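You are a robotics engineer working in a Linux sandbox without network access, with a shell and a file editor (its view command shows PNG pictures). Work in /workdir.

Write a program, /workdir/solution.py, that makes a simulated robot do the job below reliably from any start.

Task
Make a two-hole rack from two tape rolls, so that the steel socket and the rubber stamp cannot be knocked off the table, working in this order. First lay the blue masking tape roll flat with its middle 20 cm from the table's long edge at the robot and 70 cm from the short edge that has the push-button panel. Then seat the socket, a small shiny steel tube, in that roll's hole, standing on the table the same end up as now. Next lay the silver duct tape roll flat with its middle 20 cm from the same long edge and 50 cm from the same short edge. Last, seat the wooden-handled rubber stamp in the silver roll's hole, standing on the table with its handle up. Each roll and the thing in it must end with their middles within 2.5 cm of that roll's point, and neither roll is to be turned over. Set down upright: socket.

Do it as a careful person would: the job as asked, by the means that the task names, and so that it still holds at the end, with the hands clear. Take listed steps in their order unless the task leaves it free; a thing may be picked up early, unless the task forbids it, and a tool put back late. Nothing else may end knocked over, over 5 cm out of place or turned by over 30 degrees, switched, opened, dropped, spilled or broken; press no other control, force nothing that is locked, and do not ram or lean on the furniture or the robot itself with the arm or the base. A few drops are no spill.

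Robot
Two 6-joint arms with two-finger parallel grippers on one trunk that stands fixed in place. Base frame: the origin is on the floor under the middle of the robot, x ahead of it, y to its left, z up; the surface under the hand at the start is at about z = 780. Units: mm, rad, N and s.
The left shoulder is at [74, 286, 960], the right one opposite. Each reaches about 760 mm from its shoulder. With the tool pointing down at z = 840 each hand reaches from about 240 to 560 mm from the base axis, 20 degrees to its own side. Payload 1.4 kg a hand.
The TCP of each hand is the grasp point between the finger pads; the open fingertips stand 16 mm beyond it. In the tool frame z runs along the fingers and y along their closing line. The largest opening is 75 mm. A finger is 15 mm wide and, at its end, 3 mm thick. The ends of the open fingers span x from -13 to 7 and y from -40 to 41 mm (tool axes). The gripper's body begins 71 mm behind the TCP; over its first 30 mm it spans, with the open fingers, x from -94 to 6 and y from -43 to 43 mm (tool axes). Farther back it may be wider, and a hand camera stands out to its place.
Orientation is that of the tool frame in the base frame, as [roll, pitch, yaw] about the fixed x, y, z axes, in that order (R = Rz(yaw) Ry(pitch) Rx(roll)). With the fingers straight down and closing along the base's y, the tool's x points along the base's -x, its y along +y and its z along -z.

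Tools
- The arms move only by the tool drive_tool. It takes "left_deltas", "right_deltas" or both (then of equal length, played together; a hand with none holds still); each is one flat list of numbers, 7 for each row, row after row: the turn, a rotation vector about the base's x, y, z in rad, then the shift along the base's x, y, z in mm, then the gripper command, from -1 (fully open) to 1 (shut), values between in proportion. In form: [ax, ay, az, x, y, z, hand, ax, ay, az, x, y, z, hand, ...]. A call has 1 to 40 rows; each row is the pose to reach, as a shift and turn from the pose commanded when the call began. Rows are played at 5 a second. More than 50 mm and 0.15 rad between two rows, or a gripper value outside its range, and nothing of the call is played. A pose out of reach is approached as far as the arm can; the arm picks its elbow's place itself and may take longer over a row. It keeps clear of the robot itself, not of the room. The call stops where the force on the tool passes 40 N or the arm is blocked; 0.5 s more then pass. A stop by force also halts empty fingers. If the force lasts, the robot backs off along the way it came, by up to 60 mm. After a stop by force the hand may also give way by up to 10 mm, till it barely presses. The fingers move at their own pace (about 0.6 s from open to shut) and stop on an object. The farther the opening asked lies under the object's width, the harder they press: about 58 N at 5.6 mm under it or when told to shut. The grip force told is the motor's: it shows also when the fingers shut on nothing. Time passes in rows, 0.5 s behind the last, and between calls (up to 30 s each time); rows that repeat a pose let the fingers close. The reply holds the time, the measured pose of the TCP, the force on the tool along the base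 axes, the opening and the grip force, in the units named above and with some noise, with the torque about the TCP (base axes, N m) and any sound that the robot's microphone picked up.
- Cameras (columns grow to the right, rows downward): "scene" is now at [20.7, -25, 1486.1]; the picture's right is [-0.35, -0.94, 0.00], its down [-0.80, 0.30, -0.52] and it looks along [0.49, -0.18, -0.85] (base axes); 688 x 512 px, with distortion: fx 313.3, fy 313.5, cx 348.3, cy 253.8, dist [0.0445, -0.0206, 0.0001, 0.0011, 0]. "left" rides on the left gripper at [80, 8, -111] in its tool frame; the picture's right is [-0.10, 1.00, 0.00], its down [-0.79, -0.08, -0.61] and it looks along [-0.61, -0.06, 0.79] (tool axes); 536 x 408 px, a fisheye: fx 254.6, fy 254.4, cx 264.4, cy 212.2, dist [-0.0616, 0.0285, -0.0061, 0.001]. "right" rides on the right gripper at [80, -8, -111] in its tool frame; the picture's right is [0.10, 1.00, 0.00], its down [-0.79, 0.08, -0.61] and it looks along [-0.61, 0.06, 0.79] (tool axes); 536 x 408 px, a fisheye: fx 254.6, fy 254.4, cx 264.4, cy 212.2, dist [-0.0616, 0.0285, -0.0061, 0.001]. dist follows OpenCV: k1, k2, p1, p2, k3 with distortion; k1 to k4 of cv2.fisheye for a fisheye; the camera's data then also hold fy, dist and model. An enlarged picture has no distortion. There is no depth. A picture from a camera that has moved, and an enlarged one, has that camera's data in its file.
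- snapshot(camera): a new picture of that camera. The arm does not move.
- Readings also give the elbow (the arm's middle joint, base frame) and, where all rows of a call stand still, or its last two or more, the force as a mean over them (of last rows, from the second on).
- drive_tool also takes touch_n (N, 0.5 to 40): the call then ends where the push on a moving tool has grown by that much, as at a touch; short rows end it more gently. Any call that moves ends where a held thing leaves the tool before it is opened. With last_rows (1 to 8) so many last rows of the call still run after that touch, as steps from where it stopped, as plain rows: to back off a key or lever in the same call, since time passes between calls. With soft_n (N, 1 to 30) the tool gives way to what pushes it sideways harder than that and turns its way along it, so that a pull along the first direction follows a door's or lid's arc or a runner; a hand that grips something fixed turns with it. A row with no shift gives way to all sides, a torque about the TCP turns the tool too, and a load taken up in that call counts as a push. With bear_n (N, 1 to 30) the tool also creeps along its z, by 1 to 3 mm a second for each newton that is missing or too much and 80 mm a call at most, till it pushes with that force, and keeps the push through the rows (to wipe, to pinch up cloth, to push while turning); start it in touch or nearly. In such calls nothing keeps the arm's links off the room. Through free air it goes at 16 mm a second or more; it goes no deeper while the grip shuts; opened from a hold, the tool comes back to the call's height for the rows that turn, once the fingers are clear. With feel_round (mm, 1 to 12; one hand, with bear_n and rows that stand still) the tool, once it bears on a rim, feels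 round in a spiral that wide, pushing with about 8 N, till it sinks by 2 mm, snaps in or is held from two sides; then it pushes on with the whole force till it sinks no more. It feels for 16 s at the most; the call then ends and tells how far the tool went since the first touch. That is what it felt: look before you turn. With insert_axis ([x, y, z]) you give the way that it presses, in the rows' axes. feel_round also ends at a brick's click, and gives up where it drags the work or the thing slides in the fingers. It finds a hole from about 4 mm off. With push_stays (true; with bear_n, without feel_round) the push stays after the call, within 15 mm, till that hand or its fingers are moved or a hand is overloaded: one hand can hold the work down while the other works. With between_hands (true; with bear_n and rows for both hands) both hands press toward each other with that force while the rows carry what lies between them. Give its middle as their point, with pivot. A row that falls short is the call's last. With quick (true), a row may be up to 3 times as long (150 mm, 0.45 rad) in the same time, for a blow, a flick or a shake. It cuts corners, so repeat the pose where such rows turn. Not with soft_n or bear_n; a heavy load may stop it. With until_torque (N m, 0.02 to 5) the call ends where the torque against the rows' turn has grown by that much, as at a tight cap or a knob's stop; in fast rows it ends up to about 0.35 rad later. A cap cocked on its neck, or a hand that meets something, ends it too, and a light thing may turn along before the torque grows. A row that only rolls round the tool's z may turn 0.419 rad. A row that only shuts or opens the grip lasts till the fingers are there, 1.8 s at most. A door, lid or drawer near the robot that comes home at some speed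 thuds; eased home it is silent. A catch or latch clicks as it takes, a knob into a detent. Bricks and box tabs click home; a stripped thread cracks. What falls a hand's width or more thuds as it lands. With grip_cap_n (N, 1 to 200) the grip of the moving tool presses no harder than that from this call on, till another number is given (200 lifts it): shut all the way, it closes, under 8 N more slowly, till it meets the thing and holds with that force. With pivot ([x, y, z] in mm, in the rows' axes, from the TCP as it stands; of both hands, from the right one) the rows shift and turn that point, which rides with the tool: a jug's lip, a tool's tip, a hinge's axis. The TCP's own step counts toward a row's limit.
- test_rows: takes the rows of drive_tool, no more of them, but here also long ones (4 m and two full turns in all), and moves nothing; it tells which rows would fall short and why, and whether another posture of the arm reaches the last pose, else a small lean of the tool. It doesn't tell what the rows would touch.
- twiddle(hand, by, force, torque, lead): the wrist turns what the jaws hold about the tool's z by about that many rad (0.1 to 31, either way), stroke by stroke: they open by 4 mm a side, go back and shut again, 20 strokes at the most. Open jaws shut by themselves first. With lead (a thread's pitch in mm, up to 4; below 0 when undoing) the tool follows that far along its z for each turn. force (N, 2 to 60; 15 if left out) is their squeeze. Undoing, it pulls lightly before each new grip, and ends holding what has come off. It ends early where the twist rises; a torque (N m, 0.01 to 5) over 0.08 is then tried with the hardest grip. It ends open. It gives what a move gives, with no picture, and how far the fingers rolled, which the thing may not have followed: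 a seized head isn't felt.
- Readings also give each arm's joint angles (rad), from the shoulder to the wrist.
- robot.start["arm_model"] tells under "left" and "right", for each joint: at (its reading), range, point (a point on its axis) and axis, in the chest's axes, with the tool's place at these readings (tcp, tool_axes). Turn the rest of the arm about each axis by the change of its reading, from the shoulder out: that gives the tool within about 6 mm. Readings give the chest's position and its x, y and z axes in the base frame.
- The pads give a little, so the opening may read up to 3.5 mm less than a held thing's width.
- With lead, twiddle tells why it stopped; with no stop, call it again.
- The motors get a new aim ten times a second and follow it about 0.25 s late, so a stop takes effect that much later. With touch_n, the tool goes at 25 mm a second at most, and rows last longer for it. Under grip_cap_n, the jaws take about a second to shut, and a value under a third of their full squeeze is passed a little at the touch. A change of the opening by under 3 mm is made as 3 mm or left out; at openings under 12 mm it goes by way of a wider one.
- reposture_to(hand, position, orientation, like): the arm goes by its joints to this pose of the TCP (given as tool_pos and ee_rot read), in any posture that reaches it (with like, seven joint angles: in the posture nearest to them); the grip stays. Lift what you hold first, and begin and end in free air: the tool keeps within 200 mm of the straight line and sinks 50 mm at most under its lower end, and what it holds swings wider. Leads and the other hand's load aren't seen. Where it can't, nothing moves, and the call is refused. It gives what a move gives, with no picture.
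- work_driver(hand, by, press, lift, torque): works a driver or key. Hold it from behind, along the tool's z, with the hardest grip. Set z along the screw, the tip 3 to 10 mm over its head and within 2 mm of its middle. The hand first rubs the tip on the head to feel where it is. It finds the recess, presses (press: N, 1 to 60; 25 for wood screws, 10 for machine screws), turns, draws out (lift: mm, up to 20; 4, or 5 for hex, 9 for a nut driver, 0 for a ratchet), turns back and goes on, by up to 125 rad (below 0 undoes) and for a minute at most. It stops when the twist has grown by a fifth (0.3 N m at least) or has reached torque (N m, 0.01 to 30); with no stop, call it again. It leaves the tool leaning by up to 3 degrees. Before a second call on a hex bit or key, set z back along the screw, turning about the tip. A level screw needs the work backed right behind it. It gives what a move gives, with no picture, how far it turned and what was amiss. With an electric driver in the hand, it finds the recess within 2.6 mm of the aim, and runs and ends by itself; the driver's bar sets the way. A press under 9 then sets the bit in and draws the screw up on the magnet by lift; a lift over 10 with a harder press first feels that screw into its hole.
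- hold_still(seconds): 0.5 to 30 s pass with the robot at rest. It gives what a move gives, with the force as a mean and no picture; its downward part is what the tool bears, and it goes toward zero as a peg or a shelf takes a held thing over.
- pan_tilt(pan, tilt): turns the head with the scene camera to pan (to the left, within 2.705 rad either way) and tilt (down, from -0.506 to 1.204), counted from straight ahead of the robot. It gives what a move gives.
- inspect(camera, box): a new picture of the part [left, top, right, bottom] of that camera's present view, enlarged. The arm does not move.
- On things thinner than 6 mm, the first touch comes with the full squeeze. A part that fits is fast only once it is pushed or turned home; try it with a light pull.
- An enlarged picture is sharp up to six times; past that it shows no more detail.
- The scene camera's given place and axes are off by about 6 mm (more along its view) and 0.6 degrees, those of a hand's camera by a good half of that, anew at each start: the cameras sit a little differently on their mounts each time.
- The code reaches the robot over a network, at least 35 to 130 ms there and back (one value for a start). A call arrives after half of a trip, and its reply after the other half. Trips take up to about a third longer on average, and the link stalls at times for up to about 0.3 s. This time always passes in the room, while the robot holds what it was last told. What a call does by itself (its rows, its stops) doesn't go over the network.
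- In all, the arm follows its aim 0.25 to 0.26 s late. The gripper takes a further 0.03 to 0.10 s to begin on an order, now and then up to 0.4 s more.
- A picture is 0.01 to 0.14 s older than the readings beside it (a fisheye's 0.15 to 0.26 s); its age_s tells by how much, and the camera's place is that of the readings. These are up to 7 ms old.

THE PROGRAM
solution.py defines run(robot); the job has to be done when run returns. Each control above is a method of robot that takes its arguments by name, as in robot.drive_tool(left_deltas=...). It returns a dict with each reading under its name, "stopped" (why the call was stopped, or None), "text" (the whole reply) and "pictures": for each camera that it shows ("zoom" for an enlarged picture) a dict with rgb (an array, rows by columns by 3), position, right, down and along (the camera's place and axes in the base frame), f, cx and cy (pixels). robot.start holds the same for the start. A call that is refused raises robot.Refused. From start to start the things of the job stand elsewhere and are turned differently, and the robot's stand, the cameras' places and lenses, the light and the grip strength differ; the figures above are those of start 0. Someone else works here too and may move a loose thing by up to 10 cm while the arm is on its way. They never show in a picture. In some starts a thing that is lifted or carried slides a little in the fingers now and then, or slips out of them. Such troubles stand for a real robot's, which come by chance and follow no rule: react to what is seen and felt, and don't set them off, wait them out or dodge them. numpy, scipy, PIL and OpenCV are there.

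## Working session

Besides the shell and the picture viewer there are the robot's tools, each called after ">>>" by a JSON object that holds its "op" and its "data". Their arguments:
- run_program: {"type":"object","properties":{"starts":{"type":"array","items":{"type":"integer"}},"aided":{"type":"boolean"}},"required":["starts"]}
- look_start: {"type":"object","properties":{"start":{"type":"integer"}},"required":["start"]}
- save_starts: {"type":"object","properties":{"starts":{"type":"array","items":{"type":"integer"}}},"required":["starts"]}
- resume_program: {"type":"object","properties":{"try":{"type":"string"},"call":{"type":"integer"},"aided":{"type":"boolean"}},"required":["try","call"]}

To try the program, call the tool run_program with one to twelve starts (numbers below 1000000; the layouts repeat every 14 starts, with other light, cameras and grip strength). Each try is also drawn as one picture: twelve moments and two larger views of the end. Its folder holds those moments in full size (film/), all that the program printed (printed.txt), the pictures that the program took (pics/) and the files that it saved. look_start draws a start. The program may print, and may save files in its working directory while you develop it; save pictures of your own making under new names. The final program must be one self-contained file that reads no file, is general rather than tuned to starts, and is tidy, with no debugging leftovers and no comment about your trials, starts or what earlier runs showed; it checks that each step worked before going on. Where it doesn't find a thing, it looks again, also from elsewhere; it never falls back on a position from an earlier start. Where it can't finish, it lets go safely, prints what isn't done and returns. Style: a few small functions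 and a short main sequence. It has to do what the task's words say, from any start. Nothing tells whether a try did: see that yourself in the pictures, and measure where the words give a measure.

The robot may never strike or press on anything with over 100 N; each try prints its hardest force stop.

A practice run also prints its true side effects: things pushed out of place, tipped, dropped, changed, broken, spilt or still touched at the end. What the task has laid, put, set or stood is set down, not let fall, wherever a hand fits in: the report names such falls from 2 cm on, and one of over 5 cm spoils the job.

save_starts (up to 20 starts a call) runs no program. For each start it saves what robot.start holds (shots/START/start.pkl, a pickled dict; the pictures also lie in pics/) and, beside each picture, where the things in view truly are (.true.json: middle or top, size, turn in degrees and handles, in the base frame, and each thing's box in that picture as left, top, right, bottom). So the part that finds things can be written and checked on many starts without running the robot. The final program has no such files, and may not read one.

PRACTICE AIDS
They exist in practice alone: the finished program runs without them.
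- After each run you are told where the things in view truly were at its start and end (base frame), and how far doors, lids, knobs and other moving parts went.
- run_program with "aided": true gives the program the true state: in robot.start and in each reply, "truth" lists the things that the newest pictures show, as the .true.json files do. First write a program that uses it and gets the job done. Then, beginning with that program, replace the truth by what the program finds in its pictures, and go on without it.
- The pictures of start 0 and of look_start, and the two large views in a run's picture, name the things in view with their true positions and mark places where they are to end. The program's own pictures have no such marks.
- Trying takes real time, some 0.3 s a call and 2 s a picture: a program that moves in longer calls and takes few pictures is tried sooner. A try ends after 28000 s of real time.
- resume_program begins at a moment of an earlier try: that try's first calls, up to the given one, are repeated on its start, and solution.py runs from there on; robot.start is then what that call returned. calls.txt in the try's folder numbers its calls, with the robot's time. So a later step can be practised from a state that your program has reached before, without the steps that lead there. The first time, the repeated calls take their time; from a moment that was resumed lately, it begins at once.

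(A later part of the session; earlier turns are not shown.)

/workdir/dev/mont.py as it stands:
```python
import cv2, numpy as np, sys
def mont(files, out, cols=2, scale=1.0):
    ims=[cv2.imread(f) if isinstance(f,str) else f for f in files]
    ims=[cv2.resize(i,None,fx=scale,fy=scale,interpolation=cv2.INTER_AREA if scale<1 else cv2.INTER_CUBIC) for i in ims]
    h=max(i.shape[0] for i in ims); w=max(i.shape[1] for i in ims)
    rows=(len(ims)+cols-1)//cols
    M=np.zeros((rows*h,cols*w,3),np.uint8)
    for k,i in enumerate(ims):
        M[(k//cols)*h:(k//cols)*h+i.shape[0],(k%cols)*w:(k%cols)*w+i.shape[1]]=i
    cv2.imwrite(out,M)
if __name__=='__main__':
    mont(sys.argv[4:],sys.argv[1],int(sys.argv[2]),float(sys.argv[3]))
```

View /workdir/dev/m1.png

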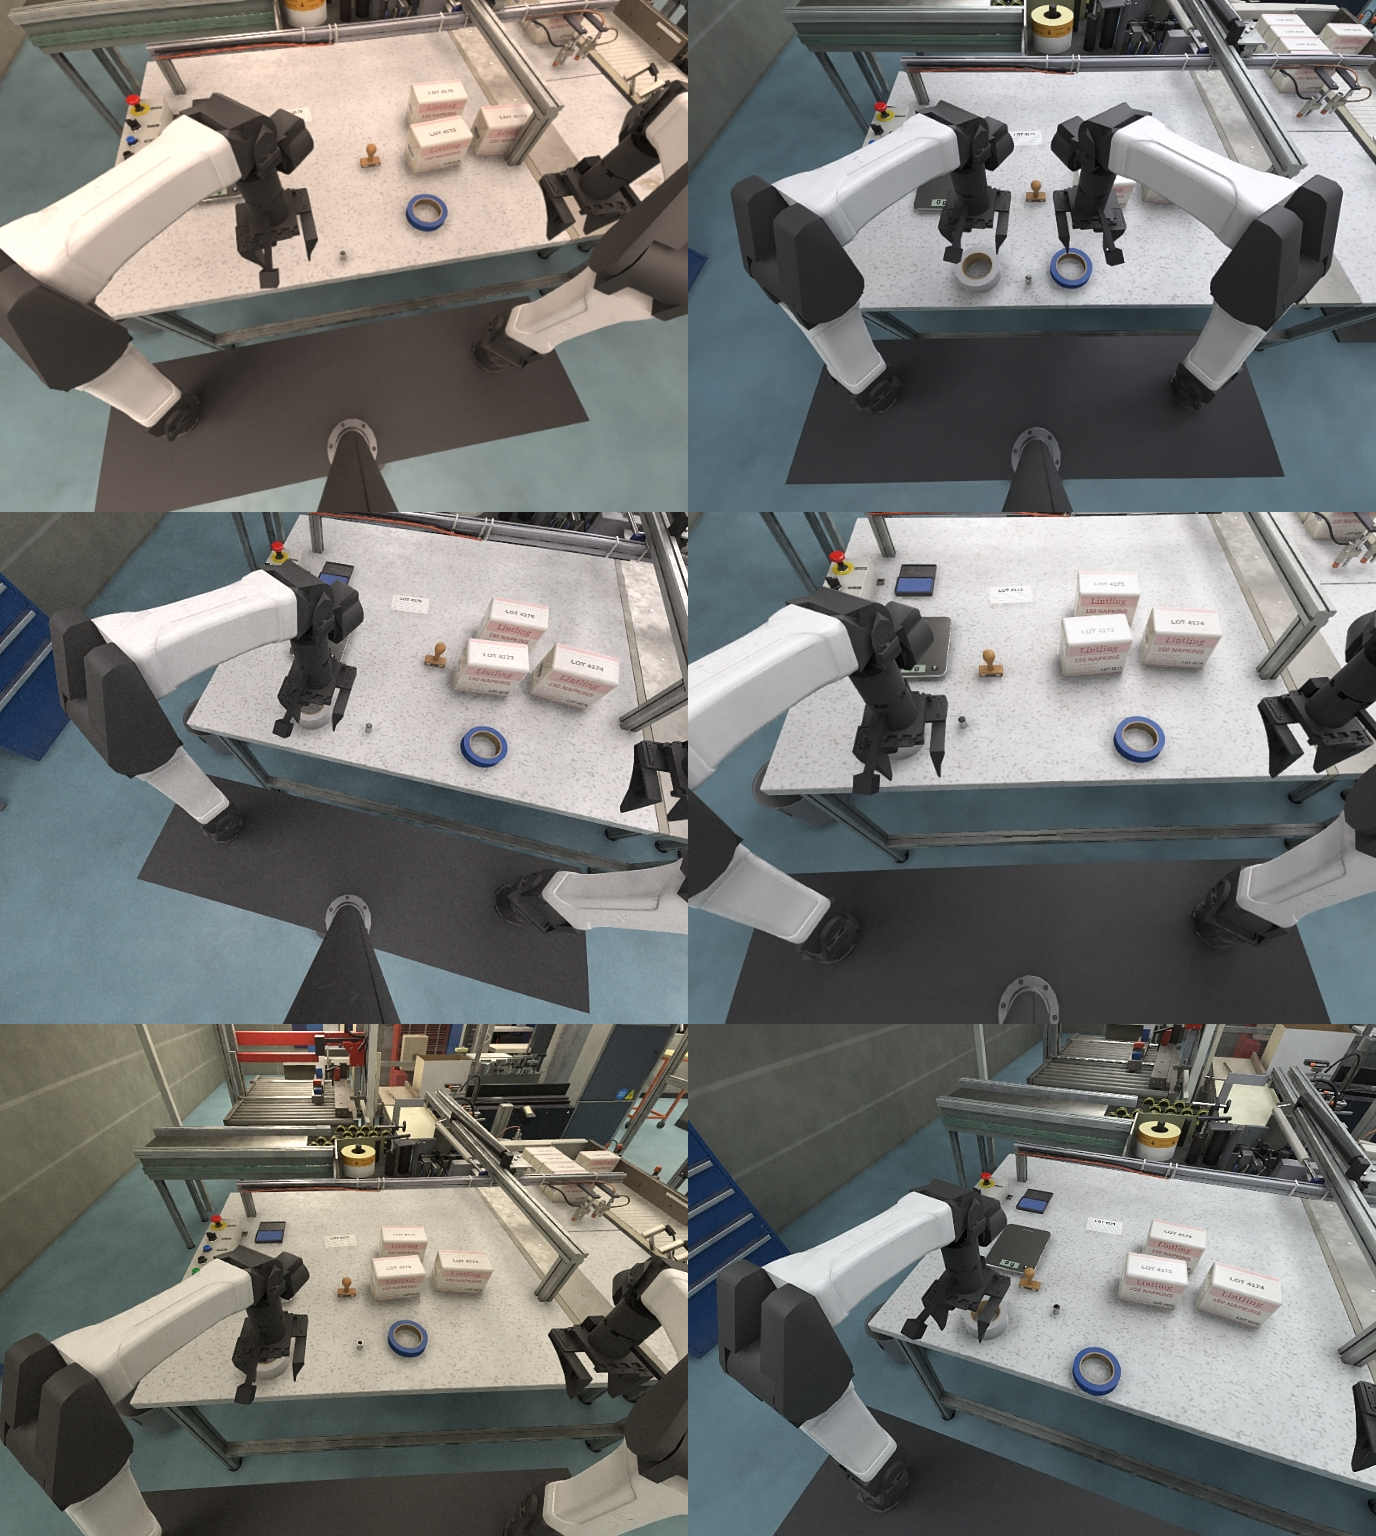

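View /workdir/runs/002_start1/pics/000_scene.png

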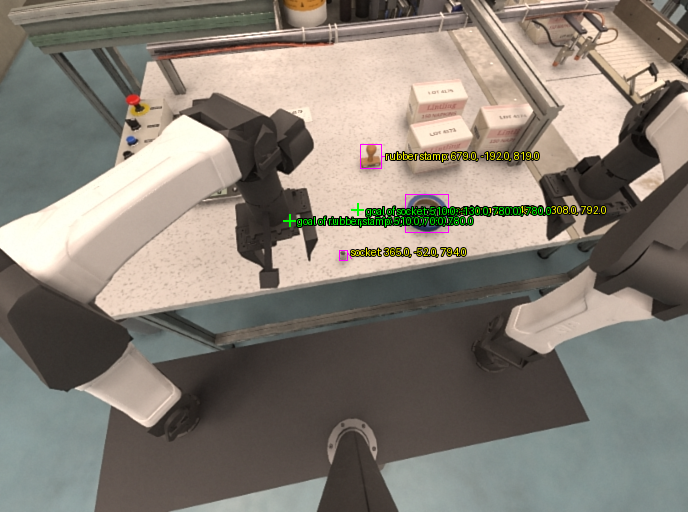

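```bash
cd /workdir; cat > dev/kin.py <<'E'
import numpy as np, pickle
from scipy.spatial.transform import Rotation as Rot
from scipy.optimize import least_squares
def fk(m,q,chest=np.array([0,0,960.]),allp=False):
    R=np.eye(3); t=np.zeros(3); pts=[]
    for a,p,q0,qq in zip(m['axis'],m['point'],m['at'],q):
        a=np.array(a,float);p=np.array(p,float)
        pts.append(R@p+t+chest)
        if not a.any(): continue
        Ri=Rot.from_rotvec(a/np.linalg.norm(a)*(qq-q0)).as_matrix()
        t=R@(p-Ri@p)+t; R=R@Ri
    T=R@np.array(m['tcp'])+t+chest; A=R@np.array(m['tool_axes']).T
    return (T,A,pts) if allp else (T,A)
def ik(m,p,A,q0=None):
    idx=[0,1,3,4,5,6]; lo=np.array(m['range'])[idx,0]; hi=np.array(m['range'])[idx,1]
    q=np.array(m['at'] if q0 is None else q0,float)
    def f(x):
        q[idx]=x; T,B=fk(m,q)
        return np.r_[T-p,200*Rot.from_matrix(B@A.T).as_rotvec()]
    r=least_squares(f,np.clip(q[idx],lo+1e-3,hi-1e-3),bounds=(lo,hi)); q[idx]=r.x
    return q,np.linalg.norm(r.fun)
def tool(yaw,tilt,roll=0):
    return Rot.from_euler('z',yaw).as_matrix()@Rot.from_euler('y',-tilt).as_matrix()@np.diag([-1.,1,-1])@Rot.from_euler('z',roll).as_matrix()
if __name__=='__main__':
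    s=pickle.load(open('shots/0/start.pkl','rb')); m=s['arm_model']['left']
    s1=pickle.load(open('shots/1/start.pkl','rb'))
    print(fk(s['arm_model']['right'],s1['right_joint angles']),s1['right_tool_pos'])
    np.set_printoptions(precision=2,suppress=True)
    for z in (795,841,900,950):
      for tilt in (0,15,25,35,45,55,65,75):
        ok=[]
        for r in range(200,780,10):
            q,e=ik(m,np.array([60+r,300,z]),tool(0,np.radians(tilt)))
            if e<0.5: ok.append((r,q))
        print(z,tilt,ok[0][0],ok[-1][0],ok[0][1],ok[-1][1],ok[-3][1])
E
python3 dev/kin.py
```

```text
(array([ 241.68264096, -485.60375398,  982.88001838]), array([[-0.99998704,  0.00512647, -0.00415023],
       [ 0.00512964,  0.99991924, -0.01227165],
       [ 0.00409472, -0.0123209 , -0.99992915]])) [241.4, -485.7, 983.1]
795 0 200 480 [ 0.    0.19  0.    2.43  0.52  1.57 -0.  ] [ 0.    1.27  0.    0.56  1.31  1.57 -0.  ] [ 0.    1.1   0.    0.88  1.16  1.57 -0.  ]
795 15 200 550 [ 0.   -0.04  0.    2.68  0.24  1.57 -0.  ] [ 0.    1.42  0.    0.24  1.22  1.57 -0.  ] [ 0.    1.14  0.    0.79  0.94  1.57 -0.  ]
795 25 200 590 [ 0.   -0.19  0.    2.84  0.05  1.57 -0.  ] [ 0.    1.33  0.    0.45  0.92  1.57 -0.  ] [ 0.    1.13  0.    0.84  0.73  1.57 -0.  ]
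795 35 200 630 [ 0.   -0.32  0.    3.01 -0.15  1.57 -0.  ] [ 0.    1.33  0.    0.51  0.69  1.57 -0.  ] [ 0.    1.15  0.    0.86  0.52  1.57 -0.  ]
795 45 240 670 [ 0.   -0.12  0.    3.04 -0.57  1.57 -0.  ] [ 0.    1.38  0.    0.48  0.49  1.57 -0.  ] [ 0.    1.2   0.    0.85  0.31  1.57 -0.  ]
795 55 280 700 [ 0.    0.2   0.    3.04 -1.06  1.57 -0.  ] [ 0.    1.38  0.    0.59  0.21  1.57 -0.  ] [ 0.    1.23  0.    0.9   0.05  1.57 -0.  ]
795 65 320 730 [ 0.    0.54  0.    2.98 -1.51  1.57 -0.  ] [ 0.    1.48  0.    0.52  0.01  1.57 -0.  ] [ 0.    1.31  0.    0.86 -0.17  1.57 -0.  ]
795 75 430 750 [ 0.    0.76  0.    2.59 -1.52  1.57 -0.  ] [ 0.    1.58  0.    0.47 -0.21  1.57 -0.  ] [ 0.    1.4   0.    0.84 -0.41  1.57 -0.  ]
841 0 200 470 [ 0.    0.06  0.    2.35  0.73  1.57 -0.  ] [ 0.    1.16  0.    0.58  1.4   1.57 -0.  ] [ 0.    1.    0.    0.89  1.25  1.57 -0.  ]
841 15 200 540 [ 0.   -0.2   0.    2.57  0.51  1.57 -0.  ] [ 0.    1.28  0.    0.34  1.26  1.57 -0.  ] [ 0.    1.04  0.    0.8   1.04  1.57 -0.  ]
841 25 200 580 [ 0.   -0.39  0.    2.73  0.37  1.57 -0.  ] [ 0.    1.21  0.    0.5   0.99  1.57 -0.  ] [ 0.    1.03  0.    0.85  0.82  1.57 -0.  ]
841 35 200 620 [ 0.   -0.58  0.    2.88  0.24  1.57 -0.  ] [ 0.    1.2   0.    0.58  0.75  1.57 -0.  ] [ 0.    1.04  0.    0.89  0.6   1.57 -0.  ]
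841 45 200 660 [ 0.   -0.8   0.    3.03  0.13  1.57 -0.  ] [ 0.    1.23  0.    0.6   0.52  1.57 -0.  ] [ 0.    1.08  0.    0.9   0.37  1.57 -0.  ]
841 55 260 700 [ 0.   -0.38  0.    3.04 -0.49  1.57 -0.  ] [ 0.    1.33  0.    0.52  0.34  1.57 -0.  ] [ 0.    1.16  0.    0.86  0.16  1.57 -0.  ]
841 65 310 730 [ 0.    0.06  0.    3.02 -1.07  1.57 -0.  ] [ 0.    1.39  0.    0.52  0.1   1.57 -0.  ] [ 0.    1.22  0.    0.86 -0.08  1.57 -0.  ]
841 75 360 750 [ 0.    0.45  0.    2.91 -1.53  1.57 -0.  ] [ 0.    1.44  0.    0.56 -0.17  1.57 -0.  ] [ 0.    1.28  0.    0.89 -0.34  1.57 -0.  ]
900 0 200 450 [ 0.   -0.05  0.    2.2   0.99  1.57 -0.  ] [ 0.    1.02  0.    0.62  1.5   1.57 -0.  ] [ 0.    0.87  0.    0.9   1.37  1.57 -0.  ]
900 15 200 520 [ 0.   -0.32  0.    2.4   0.8   1.57 -0.  ] [ 0.    1.12  0.    0.42  1.34  1.57 -0.  ] [ 0.    0.91  0.    0.81  1.16  1.57 -0.  ]
900 25 200 560 [ 0.   -0.51  0.    2.53  0.68  1.57 -0.  ] [ 0.    1.06  0.    0.56  1.09  1.57 -0.  ] [ 0.    0.9   0.    0.87  0.94  1.57 -0.  ]
900 35 200 610 [ 0.   -0.71  0.    2.67  0.56  1.57 -0.  ] [ 0.    1.17  0.    0.41  0.95  1.57 -0.  ] [ 0.    0.96  0.    0.81  0.76  1.57 -0.  ]
900 45 200 650 [ 0.   -0.92  0.    2.81  0.47  1.57 -0.  ] [ 0.    1.15  0.    0.52  0.68  1.57 -0.  ] [ 0.    0.98  0.    0.86  0.52  1.57 -0.  ]
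900 55 200 690 [ 0.   -1.18  0.    2.94  0.42  1.57 -0.  ] [ 0.    1.21  0.    0.52  0.45  1.57 -0.  ] [ 0.    1.04  0.    0.86  0.29  1.57 -0.  ]
900 65 250 720 [ 0.   -0.91  0.    3.05 -0.13  1.57 -0.  ] [ 0.    1.23  0.    0.61  0.17  1.57 -0.  ] [ 0.    1.08  0.    0.91  0.02  1.57 -0.  ]
900 75 320 750 [ 0.   -0.21  0.    3.03 -0.99  1.57 -0.  ] [ 0.    1.35  0.    0.52 -0.03  1.57 -0.  ] [ 0.    1.18  0.    0.86 -0.21  1.57 -0.  ]
950 0 200 410 [ 0.   -0.1   0.    2.04  1.2   1.57 -0.  ] [ 0.    0.78  0.    0.86  1.5   1.57 -0.  ] [ 0.    0.66  0.    1.06  1.42  1.57 -0.  ]
950 15 200 500 [ 0.   -0.35  0.    2.22  1.01  1.57 -0.  ] [ 0.    1.08  0.    0.28  1.52  1.57 -0.  ] [ 0.    0.83  0.    0.77  1.29  1.57 -0.  ]
950 25 200 540 [ 0.   -0.53  0.    2.35  0.89  1.57 -0.  ] [ 0.    0.98  0.    0.52  1.21  1.57 -0.  ] [ 0.    0.8   0.    0.84  1.06  1.57 -0.  ]
950 35 200 590 [ 0.   -0.72  0.    2.48  0.77  1.57 -0.  ] [ 0.    1.05  0.    0.43  1.05  1.57 -0.  ] [ 0.    0.85  0.    0.8   0.87  1.57 -0.  ]
950 45 200 630 [ 0.   -0.92  0.    2.61  0.67  1.57 -0.  ] [ 0.    1.02  0.    0.59  0.75  1.57 -0.  ] [ 0.    0.86  0.    0.88  0.62  1.57 -0.  ]
950 55 200 680 [ 0.   -1.13  0.    2.74  0.57  1.57 -0.  ] [ 0.    1.18  0.    0.37  0.63  1.57 -0.  ] [ 0.    0.96  0.    0.8   0.42  1.57 -0.  ]
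950 65 200 710 [ 0.   -1.37  0.    2.86  0.52  1.57 -0.  ] [ 0.    1.14  0.    0.6   0.28  1.57 -0.  ] [ 0.    0.98  0.    0.9   0.13  1.57 -0.  ]
950 75 220 740 [ 0.   -1.48  0.    3.01  0.31  1.57 -0.  ] [ 0.    1.21  0.    0.59  0.03  1.57 -0.  ] [ 0.    1.05  0.    0.9  -0.12  1.57 -0.  ]
```

```bash
cd /workdir; cat > dev/base.py <<'E'
import numpy as np, cv2, pickle
from scipy.spatial.transform import Rotation as Rot
np.set_printoptions(precision=2,suppress=True,linewidth=160)
LOG=[]
def keep(tag,r):
    LOG.append((tag,r)); return r
def dump():
    pickle.dump(LOG,open('log.pkl','wb'))
def tool(yaw,tilt,roll=0):
    return Rot.from_euler('z',yaw).as_matrix()@Rot.from_euler('y',-tilt).as_matrix()@np.diag([-1.,1,-1])@Rot.from_euler('z',roll).as_matrix()
def project(pic,P):
    P=np.atleast_2d(P).astype(float); A=np.array([pic['right'],pic['down'],pic['along']])
    c=(P-pic['position'])@A.T; x=c[:,:2]/c[:,2:]; d=pic.get('dist'); r=np.linalg.norm(x,axis=1,keepdims=True)
    if pic.get('model')=='fisheye':
        t=np.arctan2(np.linalg.norm(c[:,:2],axis=1,keepdims=True),c[:,2:]); x=c[:,:2]/np.linalg.norm(c[:,:2],axis=1,keepdims=True)*t*(1+d[0]*t**2+d[1]*t**4+d[2]*t**6+d[3]*t**8)
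    elif d is not None:
        x=x*(1+d[0]*r**2+d[1]*r**4)
    return x*[pic['f'],pic.get('fy',pic['f'])]+[pic['cx'],pic['cy']]
class Arm:
    def __init__(s,robot,side):
        s.robot=robot; s.side=side; s.r=robot.start; s.p,s.R=s.read(); s.g=-1; s.root=np.array([60,300 if side=='left' else -300])
    def read(s):
        return np.array(s.r[s.side+'_tool_pos'],float),Rot.from_euler('xyz',s.r[s.side+'_ee_rot']).as_matrix()
    def facing(s,p,tilt):
        return tool(np.arctan2(p[1]-s.root[1],p[0]-s.root[0]),np.radians(tilt))
    def go(s,p=None,R=None,g=None,step=40,hold=1,**kw):
        p=s.p if p is None else np.array(p,float); R=s.R if R is None else R; g=s.g if g is None else g
        d=p-s.p; w=Rot.from_matrix(R@s.R.T).as_rotvec()
        n=int(max(1,np.ceil(np.linalg.norm(d)/step),np.ceil(np.linalg.norm(w)/0.12)))
        rows=[[*(w*k/n),*(d*k/n),g] for k in range(1,n+1)]+[[*w,*d,g]]*hold
        s.r=s.robot.drive_tool(**{s.side+'_deltas':[float(v) for r in rows for v in r]},**kw)
        s.p,s.R,s.g=p,R,g
        q,Q=s.read()
        print(s.side,'t',s.r['time'],'cmd',p,'err',q-p,np.degrees(Rot.from_matrix(Q@R.T).as_rotvec()),'F',s.r[s.side+'_contact_force'],'w',s.r[s.side+'_grip_width'],s.r[s.side+'_grip_force'],s.r['stopped'],list(s.r.get('pictures',{})))
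        return s.r
def zoom(robot,cam,pic,P,half):
    u,v=project(pic,P)[0]; h,w=pic['rgb'].shape[:2]; hh=half*h/w
    u=np.clip(u,half,w-half); v=np.clip(v,hh,h-hh)
    return robot.inspect(camera=cam,box=[int(u-half),int(v-hh),int(u+half),int(v+hh)])
E
cat > dev/e1.py <<'E'
def run(robot):
    keep('start',robot.start)
    L,R=Arm(robot,'left'),Arm(robot,'right')
    p=[150,600,1020]; L.go([300,300,1020]); r=L.go(p,L.facing(p,10)); print(r['text'])
    p=[150,-560,1020]; R.go([300,-300,1020]); R.go(p,R.facing(p,10))
    r=keep('scene',robot.pan_tilt(pan=0.1,tilt=0.95)); print(r['text']); print(r.keys())
    r=keep('scene',robot.snapshot(camera='scene')); print(r['text']); print(r.keys())
    sc=r['pictures']['scene']; T={t['name']:t for t in r['truth']} if isinstance(r['truth'],list) else r['truth']
    print(T)
    for n in ['socket','rubber stamp','duct tape','masking tape']:
        z=keep('zoom '+n,zoom(robot,'scene',sc,T[n]['centre'],57))
    print(z['text']); print({k:v for k,v in z['pictures']['zoom'].items() if k!='rgb'},z['pictures']['zoom']['rgb'].shape)
    for n,tilt,h in [('socket',20,120),('socket',20,50),('masking tape',20,120),('masking tape',20,60),('rubber stamp',50,130),('rubber stamp',50,70)]:
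        c=np.array(T[n]['centre']); 
        if h>100: R.go([*R.p[:2],950])
        R.go(c+[0,0,h],R.facing(c,tilt))
        r=keep('hand '+n,robot.snapshot(camera='right'))
        keep('handzoom '+n,zoom(robot,'right',r['pictures']['right'],c,70))
        keep('scene '+n,robot.snapshot(camera='scene'))
    dump()
E
cat dev/base.py dev/e1.py > solution.py
```

```text
(no output)
```

>>> {"op": "run_program", "data": {"starts": [0], "aided": true}}

```text
start 0: the program ran to its end; ended at 30 s after 37 calls; force stops 0; side effects: none; picture: runs/003_start0/film.png
truly, at the start (base frame, mm): masking tape middle [338.0, -340.0, 792.0], turned -30.0 degrees; white table front strip top [385.0, -350.0, 780.0], turned -90.0 degrees; socket middle [293.0, -210.0, 794.0], turned -99.0 degrees; duct tape middle [346.0, 151.0, 804.0], turned 148.0 degrees; rubber stamp middle [681.0, -128.0, 819.0], turned -90.0 degrees; white box middle [610.0, -369.0, 837.0], turned -86.0 degrees; kitchen scale tare button middle [584.0, 175.0, 799.0], slid to -0.0 (shut 0.0, open 2.0)
truly, at the end (base frame, mm): masking tape middle [338.0, -340.0, 792.0], turned -30.0 degrees; white table front strip top [385.0, -350.0, 780.0], turned -90.0 degrees; socket middle [293.0, -210.0, 794.0], turned -99.0 degrees; duct tape middle [346.0, 151.0, 804.0], turned 148.0 degrees; rubber stamp middle [681.0, -128.0, 819.0], turned -90.0 degrees; white box middle [610.0, -369.0, 837.0], turned -86.0 degrees; index card middle [890.0, -20.0, 781.0], turned -87.0 degrees; white box middle [780.0, -419.0, 837.0], turned -93.0 degrees; kitchen scale tare button middle [584.0, 175.0, 799.0], slid to -0.0 (shut 0.0, open 2.0); kitchen scale middle [670.0, 230.0, 789.0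], turned -90.0 degrees
truly, parts that move: kitchen scale tare button slides from 0 (shut) to 2 (open) mm: -0 at the start, -0 to -0 on the way, -0 at the end; belt start button slides from 0 (shut) to 4 (open) mm: -0 at the start, -0 to -0 on the way, -0 at the end
ist_torque', 'left_grip_width', 'left_grip_force', 'left_joint angles', 'left_elbow', 'right_tool_pos', 'right_ee_rot', 'right_contact_force', 'right_wrist_torque', 'right_grip_width', 'right_grip_force', 'right_joint angles', 'right_elbow', 'chest position', 'chest axes', 'head pan, tilt', 'truth', 'pictures'])
taken
dict_keys(['stopped', 'text', 'taken', 'truth', 'pictures'])
{'masking tape': {'name': 'masking tape', 'centre': [338.0, -340.0, 792.0], 'size': [112.0, 112.0, 25.0], 'yaw': -30.0, 'tilt': 0, 'foot_top_z': [780.0, 805.0]}, 'white table front strip': {'name': 'white table front strip', 'top': [385.0, -350.0, 780.0], 'size': [1200.0, 240.0], 'yaw': -90.0}, 'socket': {'name': 'socket', 'centre': [293.0, -210.0, 794.0], 'size': [19.0, 18.0, 28.0], 'yaw': -99.0, 'tilt': 0, 'foot_top_z': [780.0, 808.0]}, 'duct tape': {'name': 'duct tape', 'centre': [346.0, 151.0, 804.0], 'size': [115.0, 115.0, 48.0], 'yaw': 148.0, 'tilt': 0, 'foot_top_z': [780.0, 828.0]}, 'rubber stamp': {'name': 'rubber stamp', 'centre': [681.0, -128.0, 819.0], 'size': [62.0, 32.0, 78.0], 'yaw': -90.0, 'tilt': 0, 'foot_top_z': [780.0, 858.0], 'handles': [[681.0, -128.0, 841.0]]}}
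6.04 times; it has an f, cx and cy of its own
{'position': array([  29.9,    7.6, 1491.7]), 'right': array([ 0.1 , -0.99,  0.  ]), 'down': array([-0.81, -0.08, -0.58]), 'along': array([ 0.58,  0.06, -0.81]), 'f': 1893.4, 'cx': -629.1, 'cy': -226.4, 'age_s': 0.105} (510, 688, 3)
right t 13.0 cmd [ 150. -560.  950.] err [-0.5 -0.5 -0.2] [-0.02  0.33  0.29] F [2.2, -2.4, 2.2] w 74.9 0.1 None []
right t 16.6 cmd [ 293. -210.  914.] err [-4.4 -1.9 -1.2] [-0.21  0.78 -0.2 ] F [-2.7, -1.7, -1.4] w 74.9 0.2 None []
right t 18.2 cmd [ 293. -210.  844.] err [1.1 0.6 4.5] [ 0.22 -0.34 -0.2 ] F [0.4, -0.1, 2.2] w 74.9 0.0 None []
right t 20.0 cmd [ 293. -210.  950.] err [-2.1 -0.8 -2.9] [-0.11  0.52 -0.08] F [-0.8, -0.3, -2.4] w 74.9 0.1 None []
right t 21.9 cmd [ 338. -340.  912.] err [-3.7  0.7 -0.8] [-0.15  0.31  0.01] F [-2.0, 1.2, -0.1] w 74.9 0.1 None []
right t 23.4 cmd [ 338. -340.  852.] err [-0.1  0.1  4.5] [-0.23 -0.25  0.  ] F [-0.3, 0.3, 1.6] w 74.9 0.0 None []
right t 25.3 cmd [ 338. -340.  950.] err [-0.3  0.6 -5.1] [-0.13  0.48  0.12] F [-0.4, 0.4, -2.3] w 74.9 0.0 None []
right t 28.3 cmd [ 681. -128.  949.] err [ 2.1 -2.8  4.4] [ 0.18 -0.15 -0.51] F [8.5, 2.6, 2.9] w 74.9 0.1 None []
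right t 29.9 cmd [ 681. -128.  889.] err [-0.1 -3.2  7.1] [ 0.24 -0.37 -0.39] F [-6.2, -3.0, 0.2] w 74.9 0.1 None []
```

```bash
cd /workdir; ls -R runs/003_start0 | head -70; head -c 3500 runs/003_start0/printed.txt; cat runs/003_start0/calls.txt | cut -c1-200 | head -20
```

```text
runs/003_start0:
calls.txt
film
film.png
log.pkl
pics
printed.txt
solution.py

runs/003_start0/film:
00_0s.png
01_5s.png
02_11s.png
03_11s.png
04_17s.png
05_17s.png
06_19s.png
07_22s.png
08_24s.png
09_29s.png
10_30s.png
11_30s.png

runs/003_start0/pics:
000_left.json
000_left.png
000_right.json
000_right.png
000_scene.json
000_scene.png
008_scene.json
008_scene.png
009_zoom.json
009_zoom.png
010_zoom.json
010_zoom.png
011_zoom.json
011_zoom.png
012_zoom.json
012_zoom.png
016_right.json
016_right.png
017_zoom.json
017_zoom.png
018_scene.json
018_scene.png
020_right.json
020_right.png
021_zoom.json
021_zoom.png
022_scene.json
022_scene.png
025_right.json
025_right.png
026_zoom.json
026_zoom.png
027_scene.json
027_scene.png
029_right.json
029_right.png
030_zoom.json
030_zoom.png
031_scene.json
031_scene.png
034_right.json
034_right.png
035_zoom.json
035_zoom.png
036_scene.json
036_scene.png
left t 2.2 cmd [ 300.  300. 1020.] err [ 0.5  2.6 -2.7] [0.52 0.46 0.13] F [-0.5, -0.2, -1.7] w 74.9 0.0 None []
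left t 5.3 cmd [ 150.  600. 1020.] err [-1.9 -2.6  2.2] [-0.17  0.14 -0.08] F [-2.5, -6.2, -5.1] w 74.9 0.1 None []
time: 5.3
left_tool_pos: [148.1, 597.4, 1022.2]
left_ee_rot: [3.14, 0.171, -1.864]
left_contact_force: [-2.5, -6.2, -5.1]
left_wrist_torque: [0.0, 0.03, -0.04]
left_grip_width: 74.9
left_grip_force: 0.1
left_joint angles: [-1.281, 0.169, 0.0, 1.457, 1.344, 1.573, -0.005]
left_elbow: [77.9, 361.9, 1220.1]
right_tool_pos: [333.8, -205.6, 984.5]
right_ee_rot: [3.138, -0.014, -3.14]
right_contact_force: [-0.1, 0.4, -0.5]
right_wrist_torque: [0.04, 0.0, -0.03]
right_grip_width: 74.9
right_grip_force: 0.0
right_joint angles: [0.284, 0.239, 0.0, 1.543, 1.374, 1.564, 0.283]
right_elbow: [139.1, -277.2, 1216.8]
left joints allow a turn about the tool's z of: [2.094, -2.094]
chest position: [0.2, 0.1, 960.0]
chest axes: [[1.0, 0.0, 0.0], [0.0, 1.0, 0.0], [0.0, 0.0, 1.0]]
head pan, tilt: [-0.36, 1.025]
right t 6.7 cmd [ 300. -300. 1020.] err [ 0.9  1.4 -2.2] [ 0.06  0.11 -0.18] F [0.9, 0.4, 0.0] w 74.9 0.2 None []
right t 9.7 cmd [ 150. -560. 1020.] err [-1.4  1.7 -2.1] [0.25 0.42 0.46] F [-0.2, 2.7, -2.0] w 74.9 0.0 None []
time: 11.1
left_tool_pos: [147.9, 597.7, 1022.4]
left_ee_rot: [3.14, 0.173, -1.864]
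left_contact_force: [-1.2, -5.1, -1.9]
left_wrist_torque: [-0.03, 0.04, -0.03]
left_grip_width: 74.9
left_grip_force: 0.1
left_joint angles: [-1.283, 0.169, 0.0, 1.456, 1.344, 1.573, -0.005]
left_elbow: [77.9, 361.9, 1220.1]
right_tool_pos: [148.7, -558.4, 1018.0]
right_ee_rot: [-3.136, 0.168, 1.913]
right_contact_force: [0.1, 3.2, -1.2]
right_wrist_torque: [0.0, 0.04, 0.03]
right_grip_width: 74.9
right_grip_force: 0.1
right_joint angles: [-1.236, 0.028, 0.0, 1.63, 1.316, 1.576, -0.007]
right_elbow: [69.1, -325.9, 1224.0]
chest position: [0.2, 0.1, 960.0]
chest axes: [[1.0, 0.0, 0.0], [0.0, 1.0, 0.0], [0.0, 0.0, 1.0]]
head pan, tilt: [0.099, 0.948]
dict_keys(['stopped', 'text', 'time', 'left_tool_pos', 'left_ee_rot', 'left_contact_force', 'left_wrist_torque', 'left_grip_width', 'left_grip_force', 'left_joint angles', 'left_elbow', 'right_tool_pos', 'right_ee_rot', 'right_contact_force', 'right_wrist_torque', 'right_grip_width', 'right_grip_force', 'right_joint angles', 'right_elbow', 'chest position', 'chest axes', 'head pan, tilt', 'truth', 'pictures'])
taken
dict_keys(['stopped', 'text', 'taken', 'truth', 'pictures'])
{'masking tape': {'name': 'masking tape', 'centre': [338.0, -340.0, 792.0], 'size': [112.0, 112.0, 25.0], 'yaw': -30.0, 'tilt': 0, 'foot_top_z': [780.0, 805.0]}, 'white table front strip': {'name': 'white table front strip', 'top': [385.0, -350.0, 780.0], 'size': [1200.0, 240.0], 'yaw': -90.0}, 'socket': {'name': 'socket', 'centre': [293.0, -210.0, 794.0], 'size': [19.0, 18.0, 28.0], 'yaw': -99.0, 'tilt': 0, 'foot_top_z': [780.0, 808.0]}, 'duct tape': {'name': 'duct tape', 'centre': [346.0, 151.0, 804.0], 'size': [115.0, 115.0, 48.0], 'yaw': 148.0, 'tilt': 0, 'foot_top_z': [780.0, 828.0]}, 'rubber stamp': {'name': 'rubber stamp', 'centre': [681.0, -128.0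, 819.0], 'size': [62.0, 32.0, 78.0], 'yaw': -90.0, 'tilt': 0, 'foot_top_z': [780.0, 858.0], 'handles': [[681.0, -128.0, 841.0]]}}
6.04 times; it has an f, cx and cy of its own
{'position': array([  29.9,    7.6, 1491.7]), 'right': array([ 0.1 , -0.99,  0.  ]), 'down': array([-0.81, -0.08, -0.58]), 'along': array([ 0.58,  0.06, -0.81]), 'f': 1893.4, 'cx':1 2.2 s drive_tool
2 5.3 s drive_tool
3 6.7 s drive_tool
4 9.7 s drive_tool
5 11.1 s pan_tilt
6 11.2 s snapshot
7 11.4 s inspect
8 11.5 s inspect
9 11.6 s inspect
10 11.8 s inspect
11 13.0 s drive_tool
12 16.6 s drive_tool
13 16.8 s snapshot
14 16.9 s inspect
15 17.0 s snapshot
16 18.2 s drive_tool
17 18.4 s snapshot
18 18.5 s inspect
19 18.6 s snapshot
20 20.0 s drive_tool
```

View /workdir/runs/003_start0/film.png

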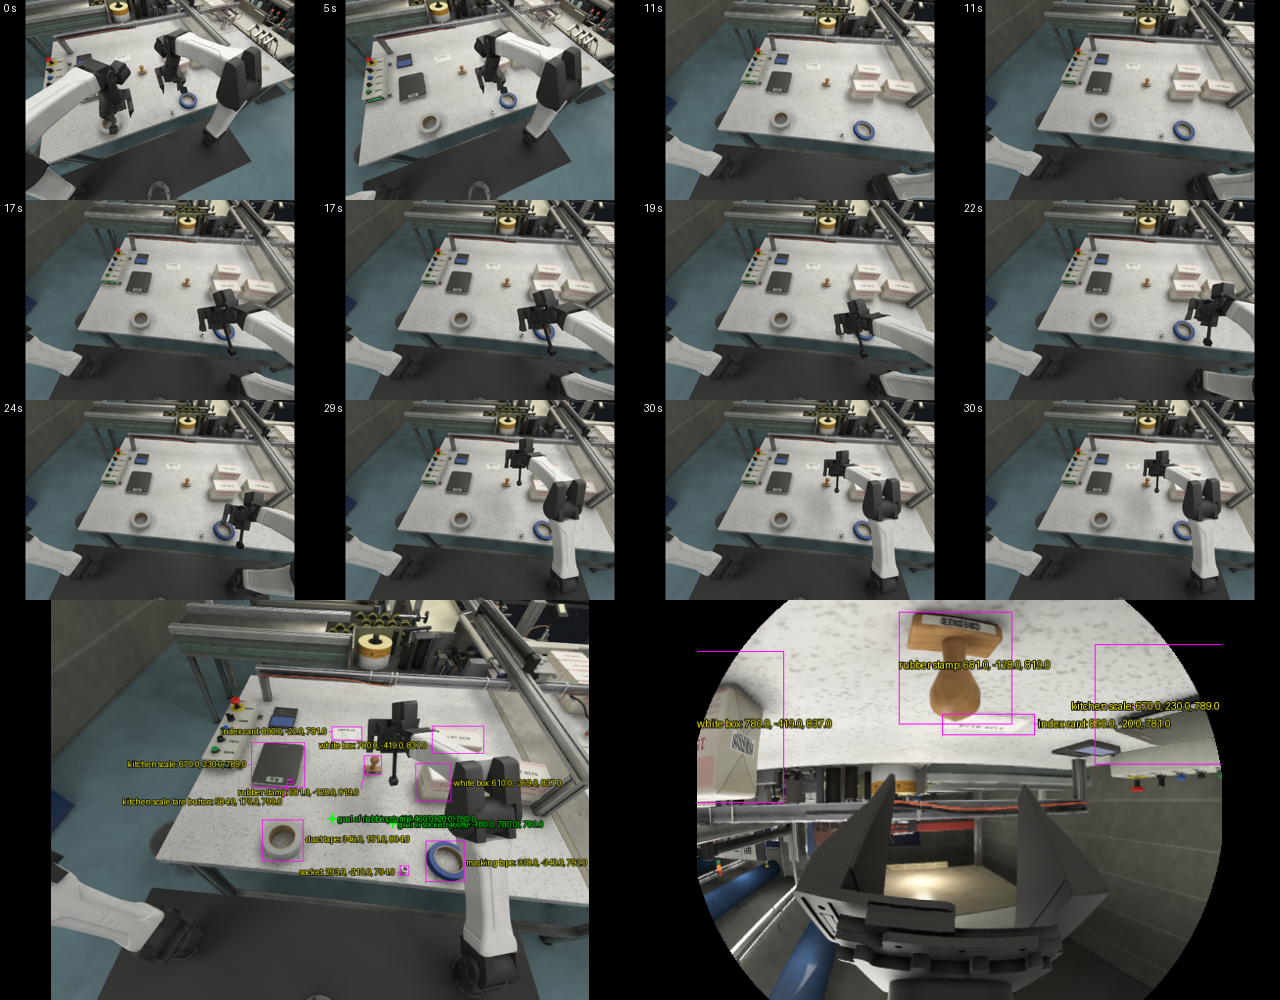

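```bash
cd /workdir; P=runs/003_start0/pics; python3 dev/mont.py dev/m1.png 2 1 $P/008_scene.png $P/009_zoom.png $P/010_zoom.png $P/011_zoom.png $P/012_zoom.png $P/036_scene.png; python3 dev/mont.py dev/m2.png 3 1 $P/016_right.png $P/020_right.png $P/025_right.png $P/017_zoom.png $P/021_zoom.png $P/026_zoom.png $P/029_right.png $P/034_right.png $P/035_zoom.png; cat $P/017_zoom.json $P/016_right.json
```

```text
{"position": [186.8, -259.7, 990.9], "right": [-0.4419, 0.8966, -0.0291], "down": [0.4791, 0.2632, 0.8373], "along": [0.7584, 0.3561, -0.5459], "f": 771.4, "cx": 252.9, "cy": 687.7, "age_s": 0.216}{"position": [186.8, -259.7, 990.9], "right": [-0.4419, 0.8966, -0.0291], "down": [0.4791, 0.2633, 0.8373], "along": [0.7584, 0.3561, -0.5459], "f": 254.6, "cx": 264.4, "cy": 212.2, "fy": 254.4, "dist": [-0.0616, 0.0285, -0.0061, 0.001], "model": "fisheye", "age_s": 0.215}
```

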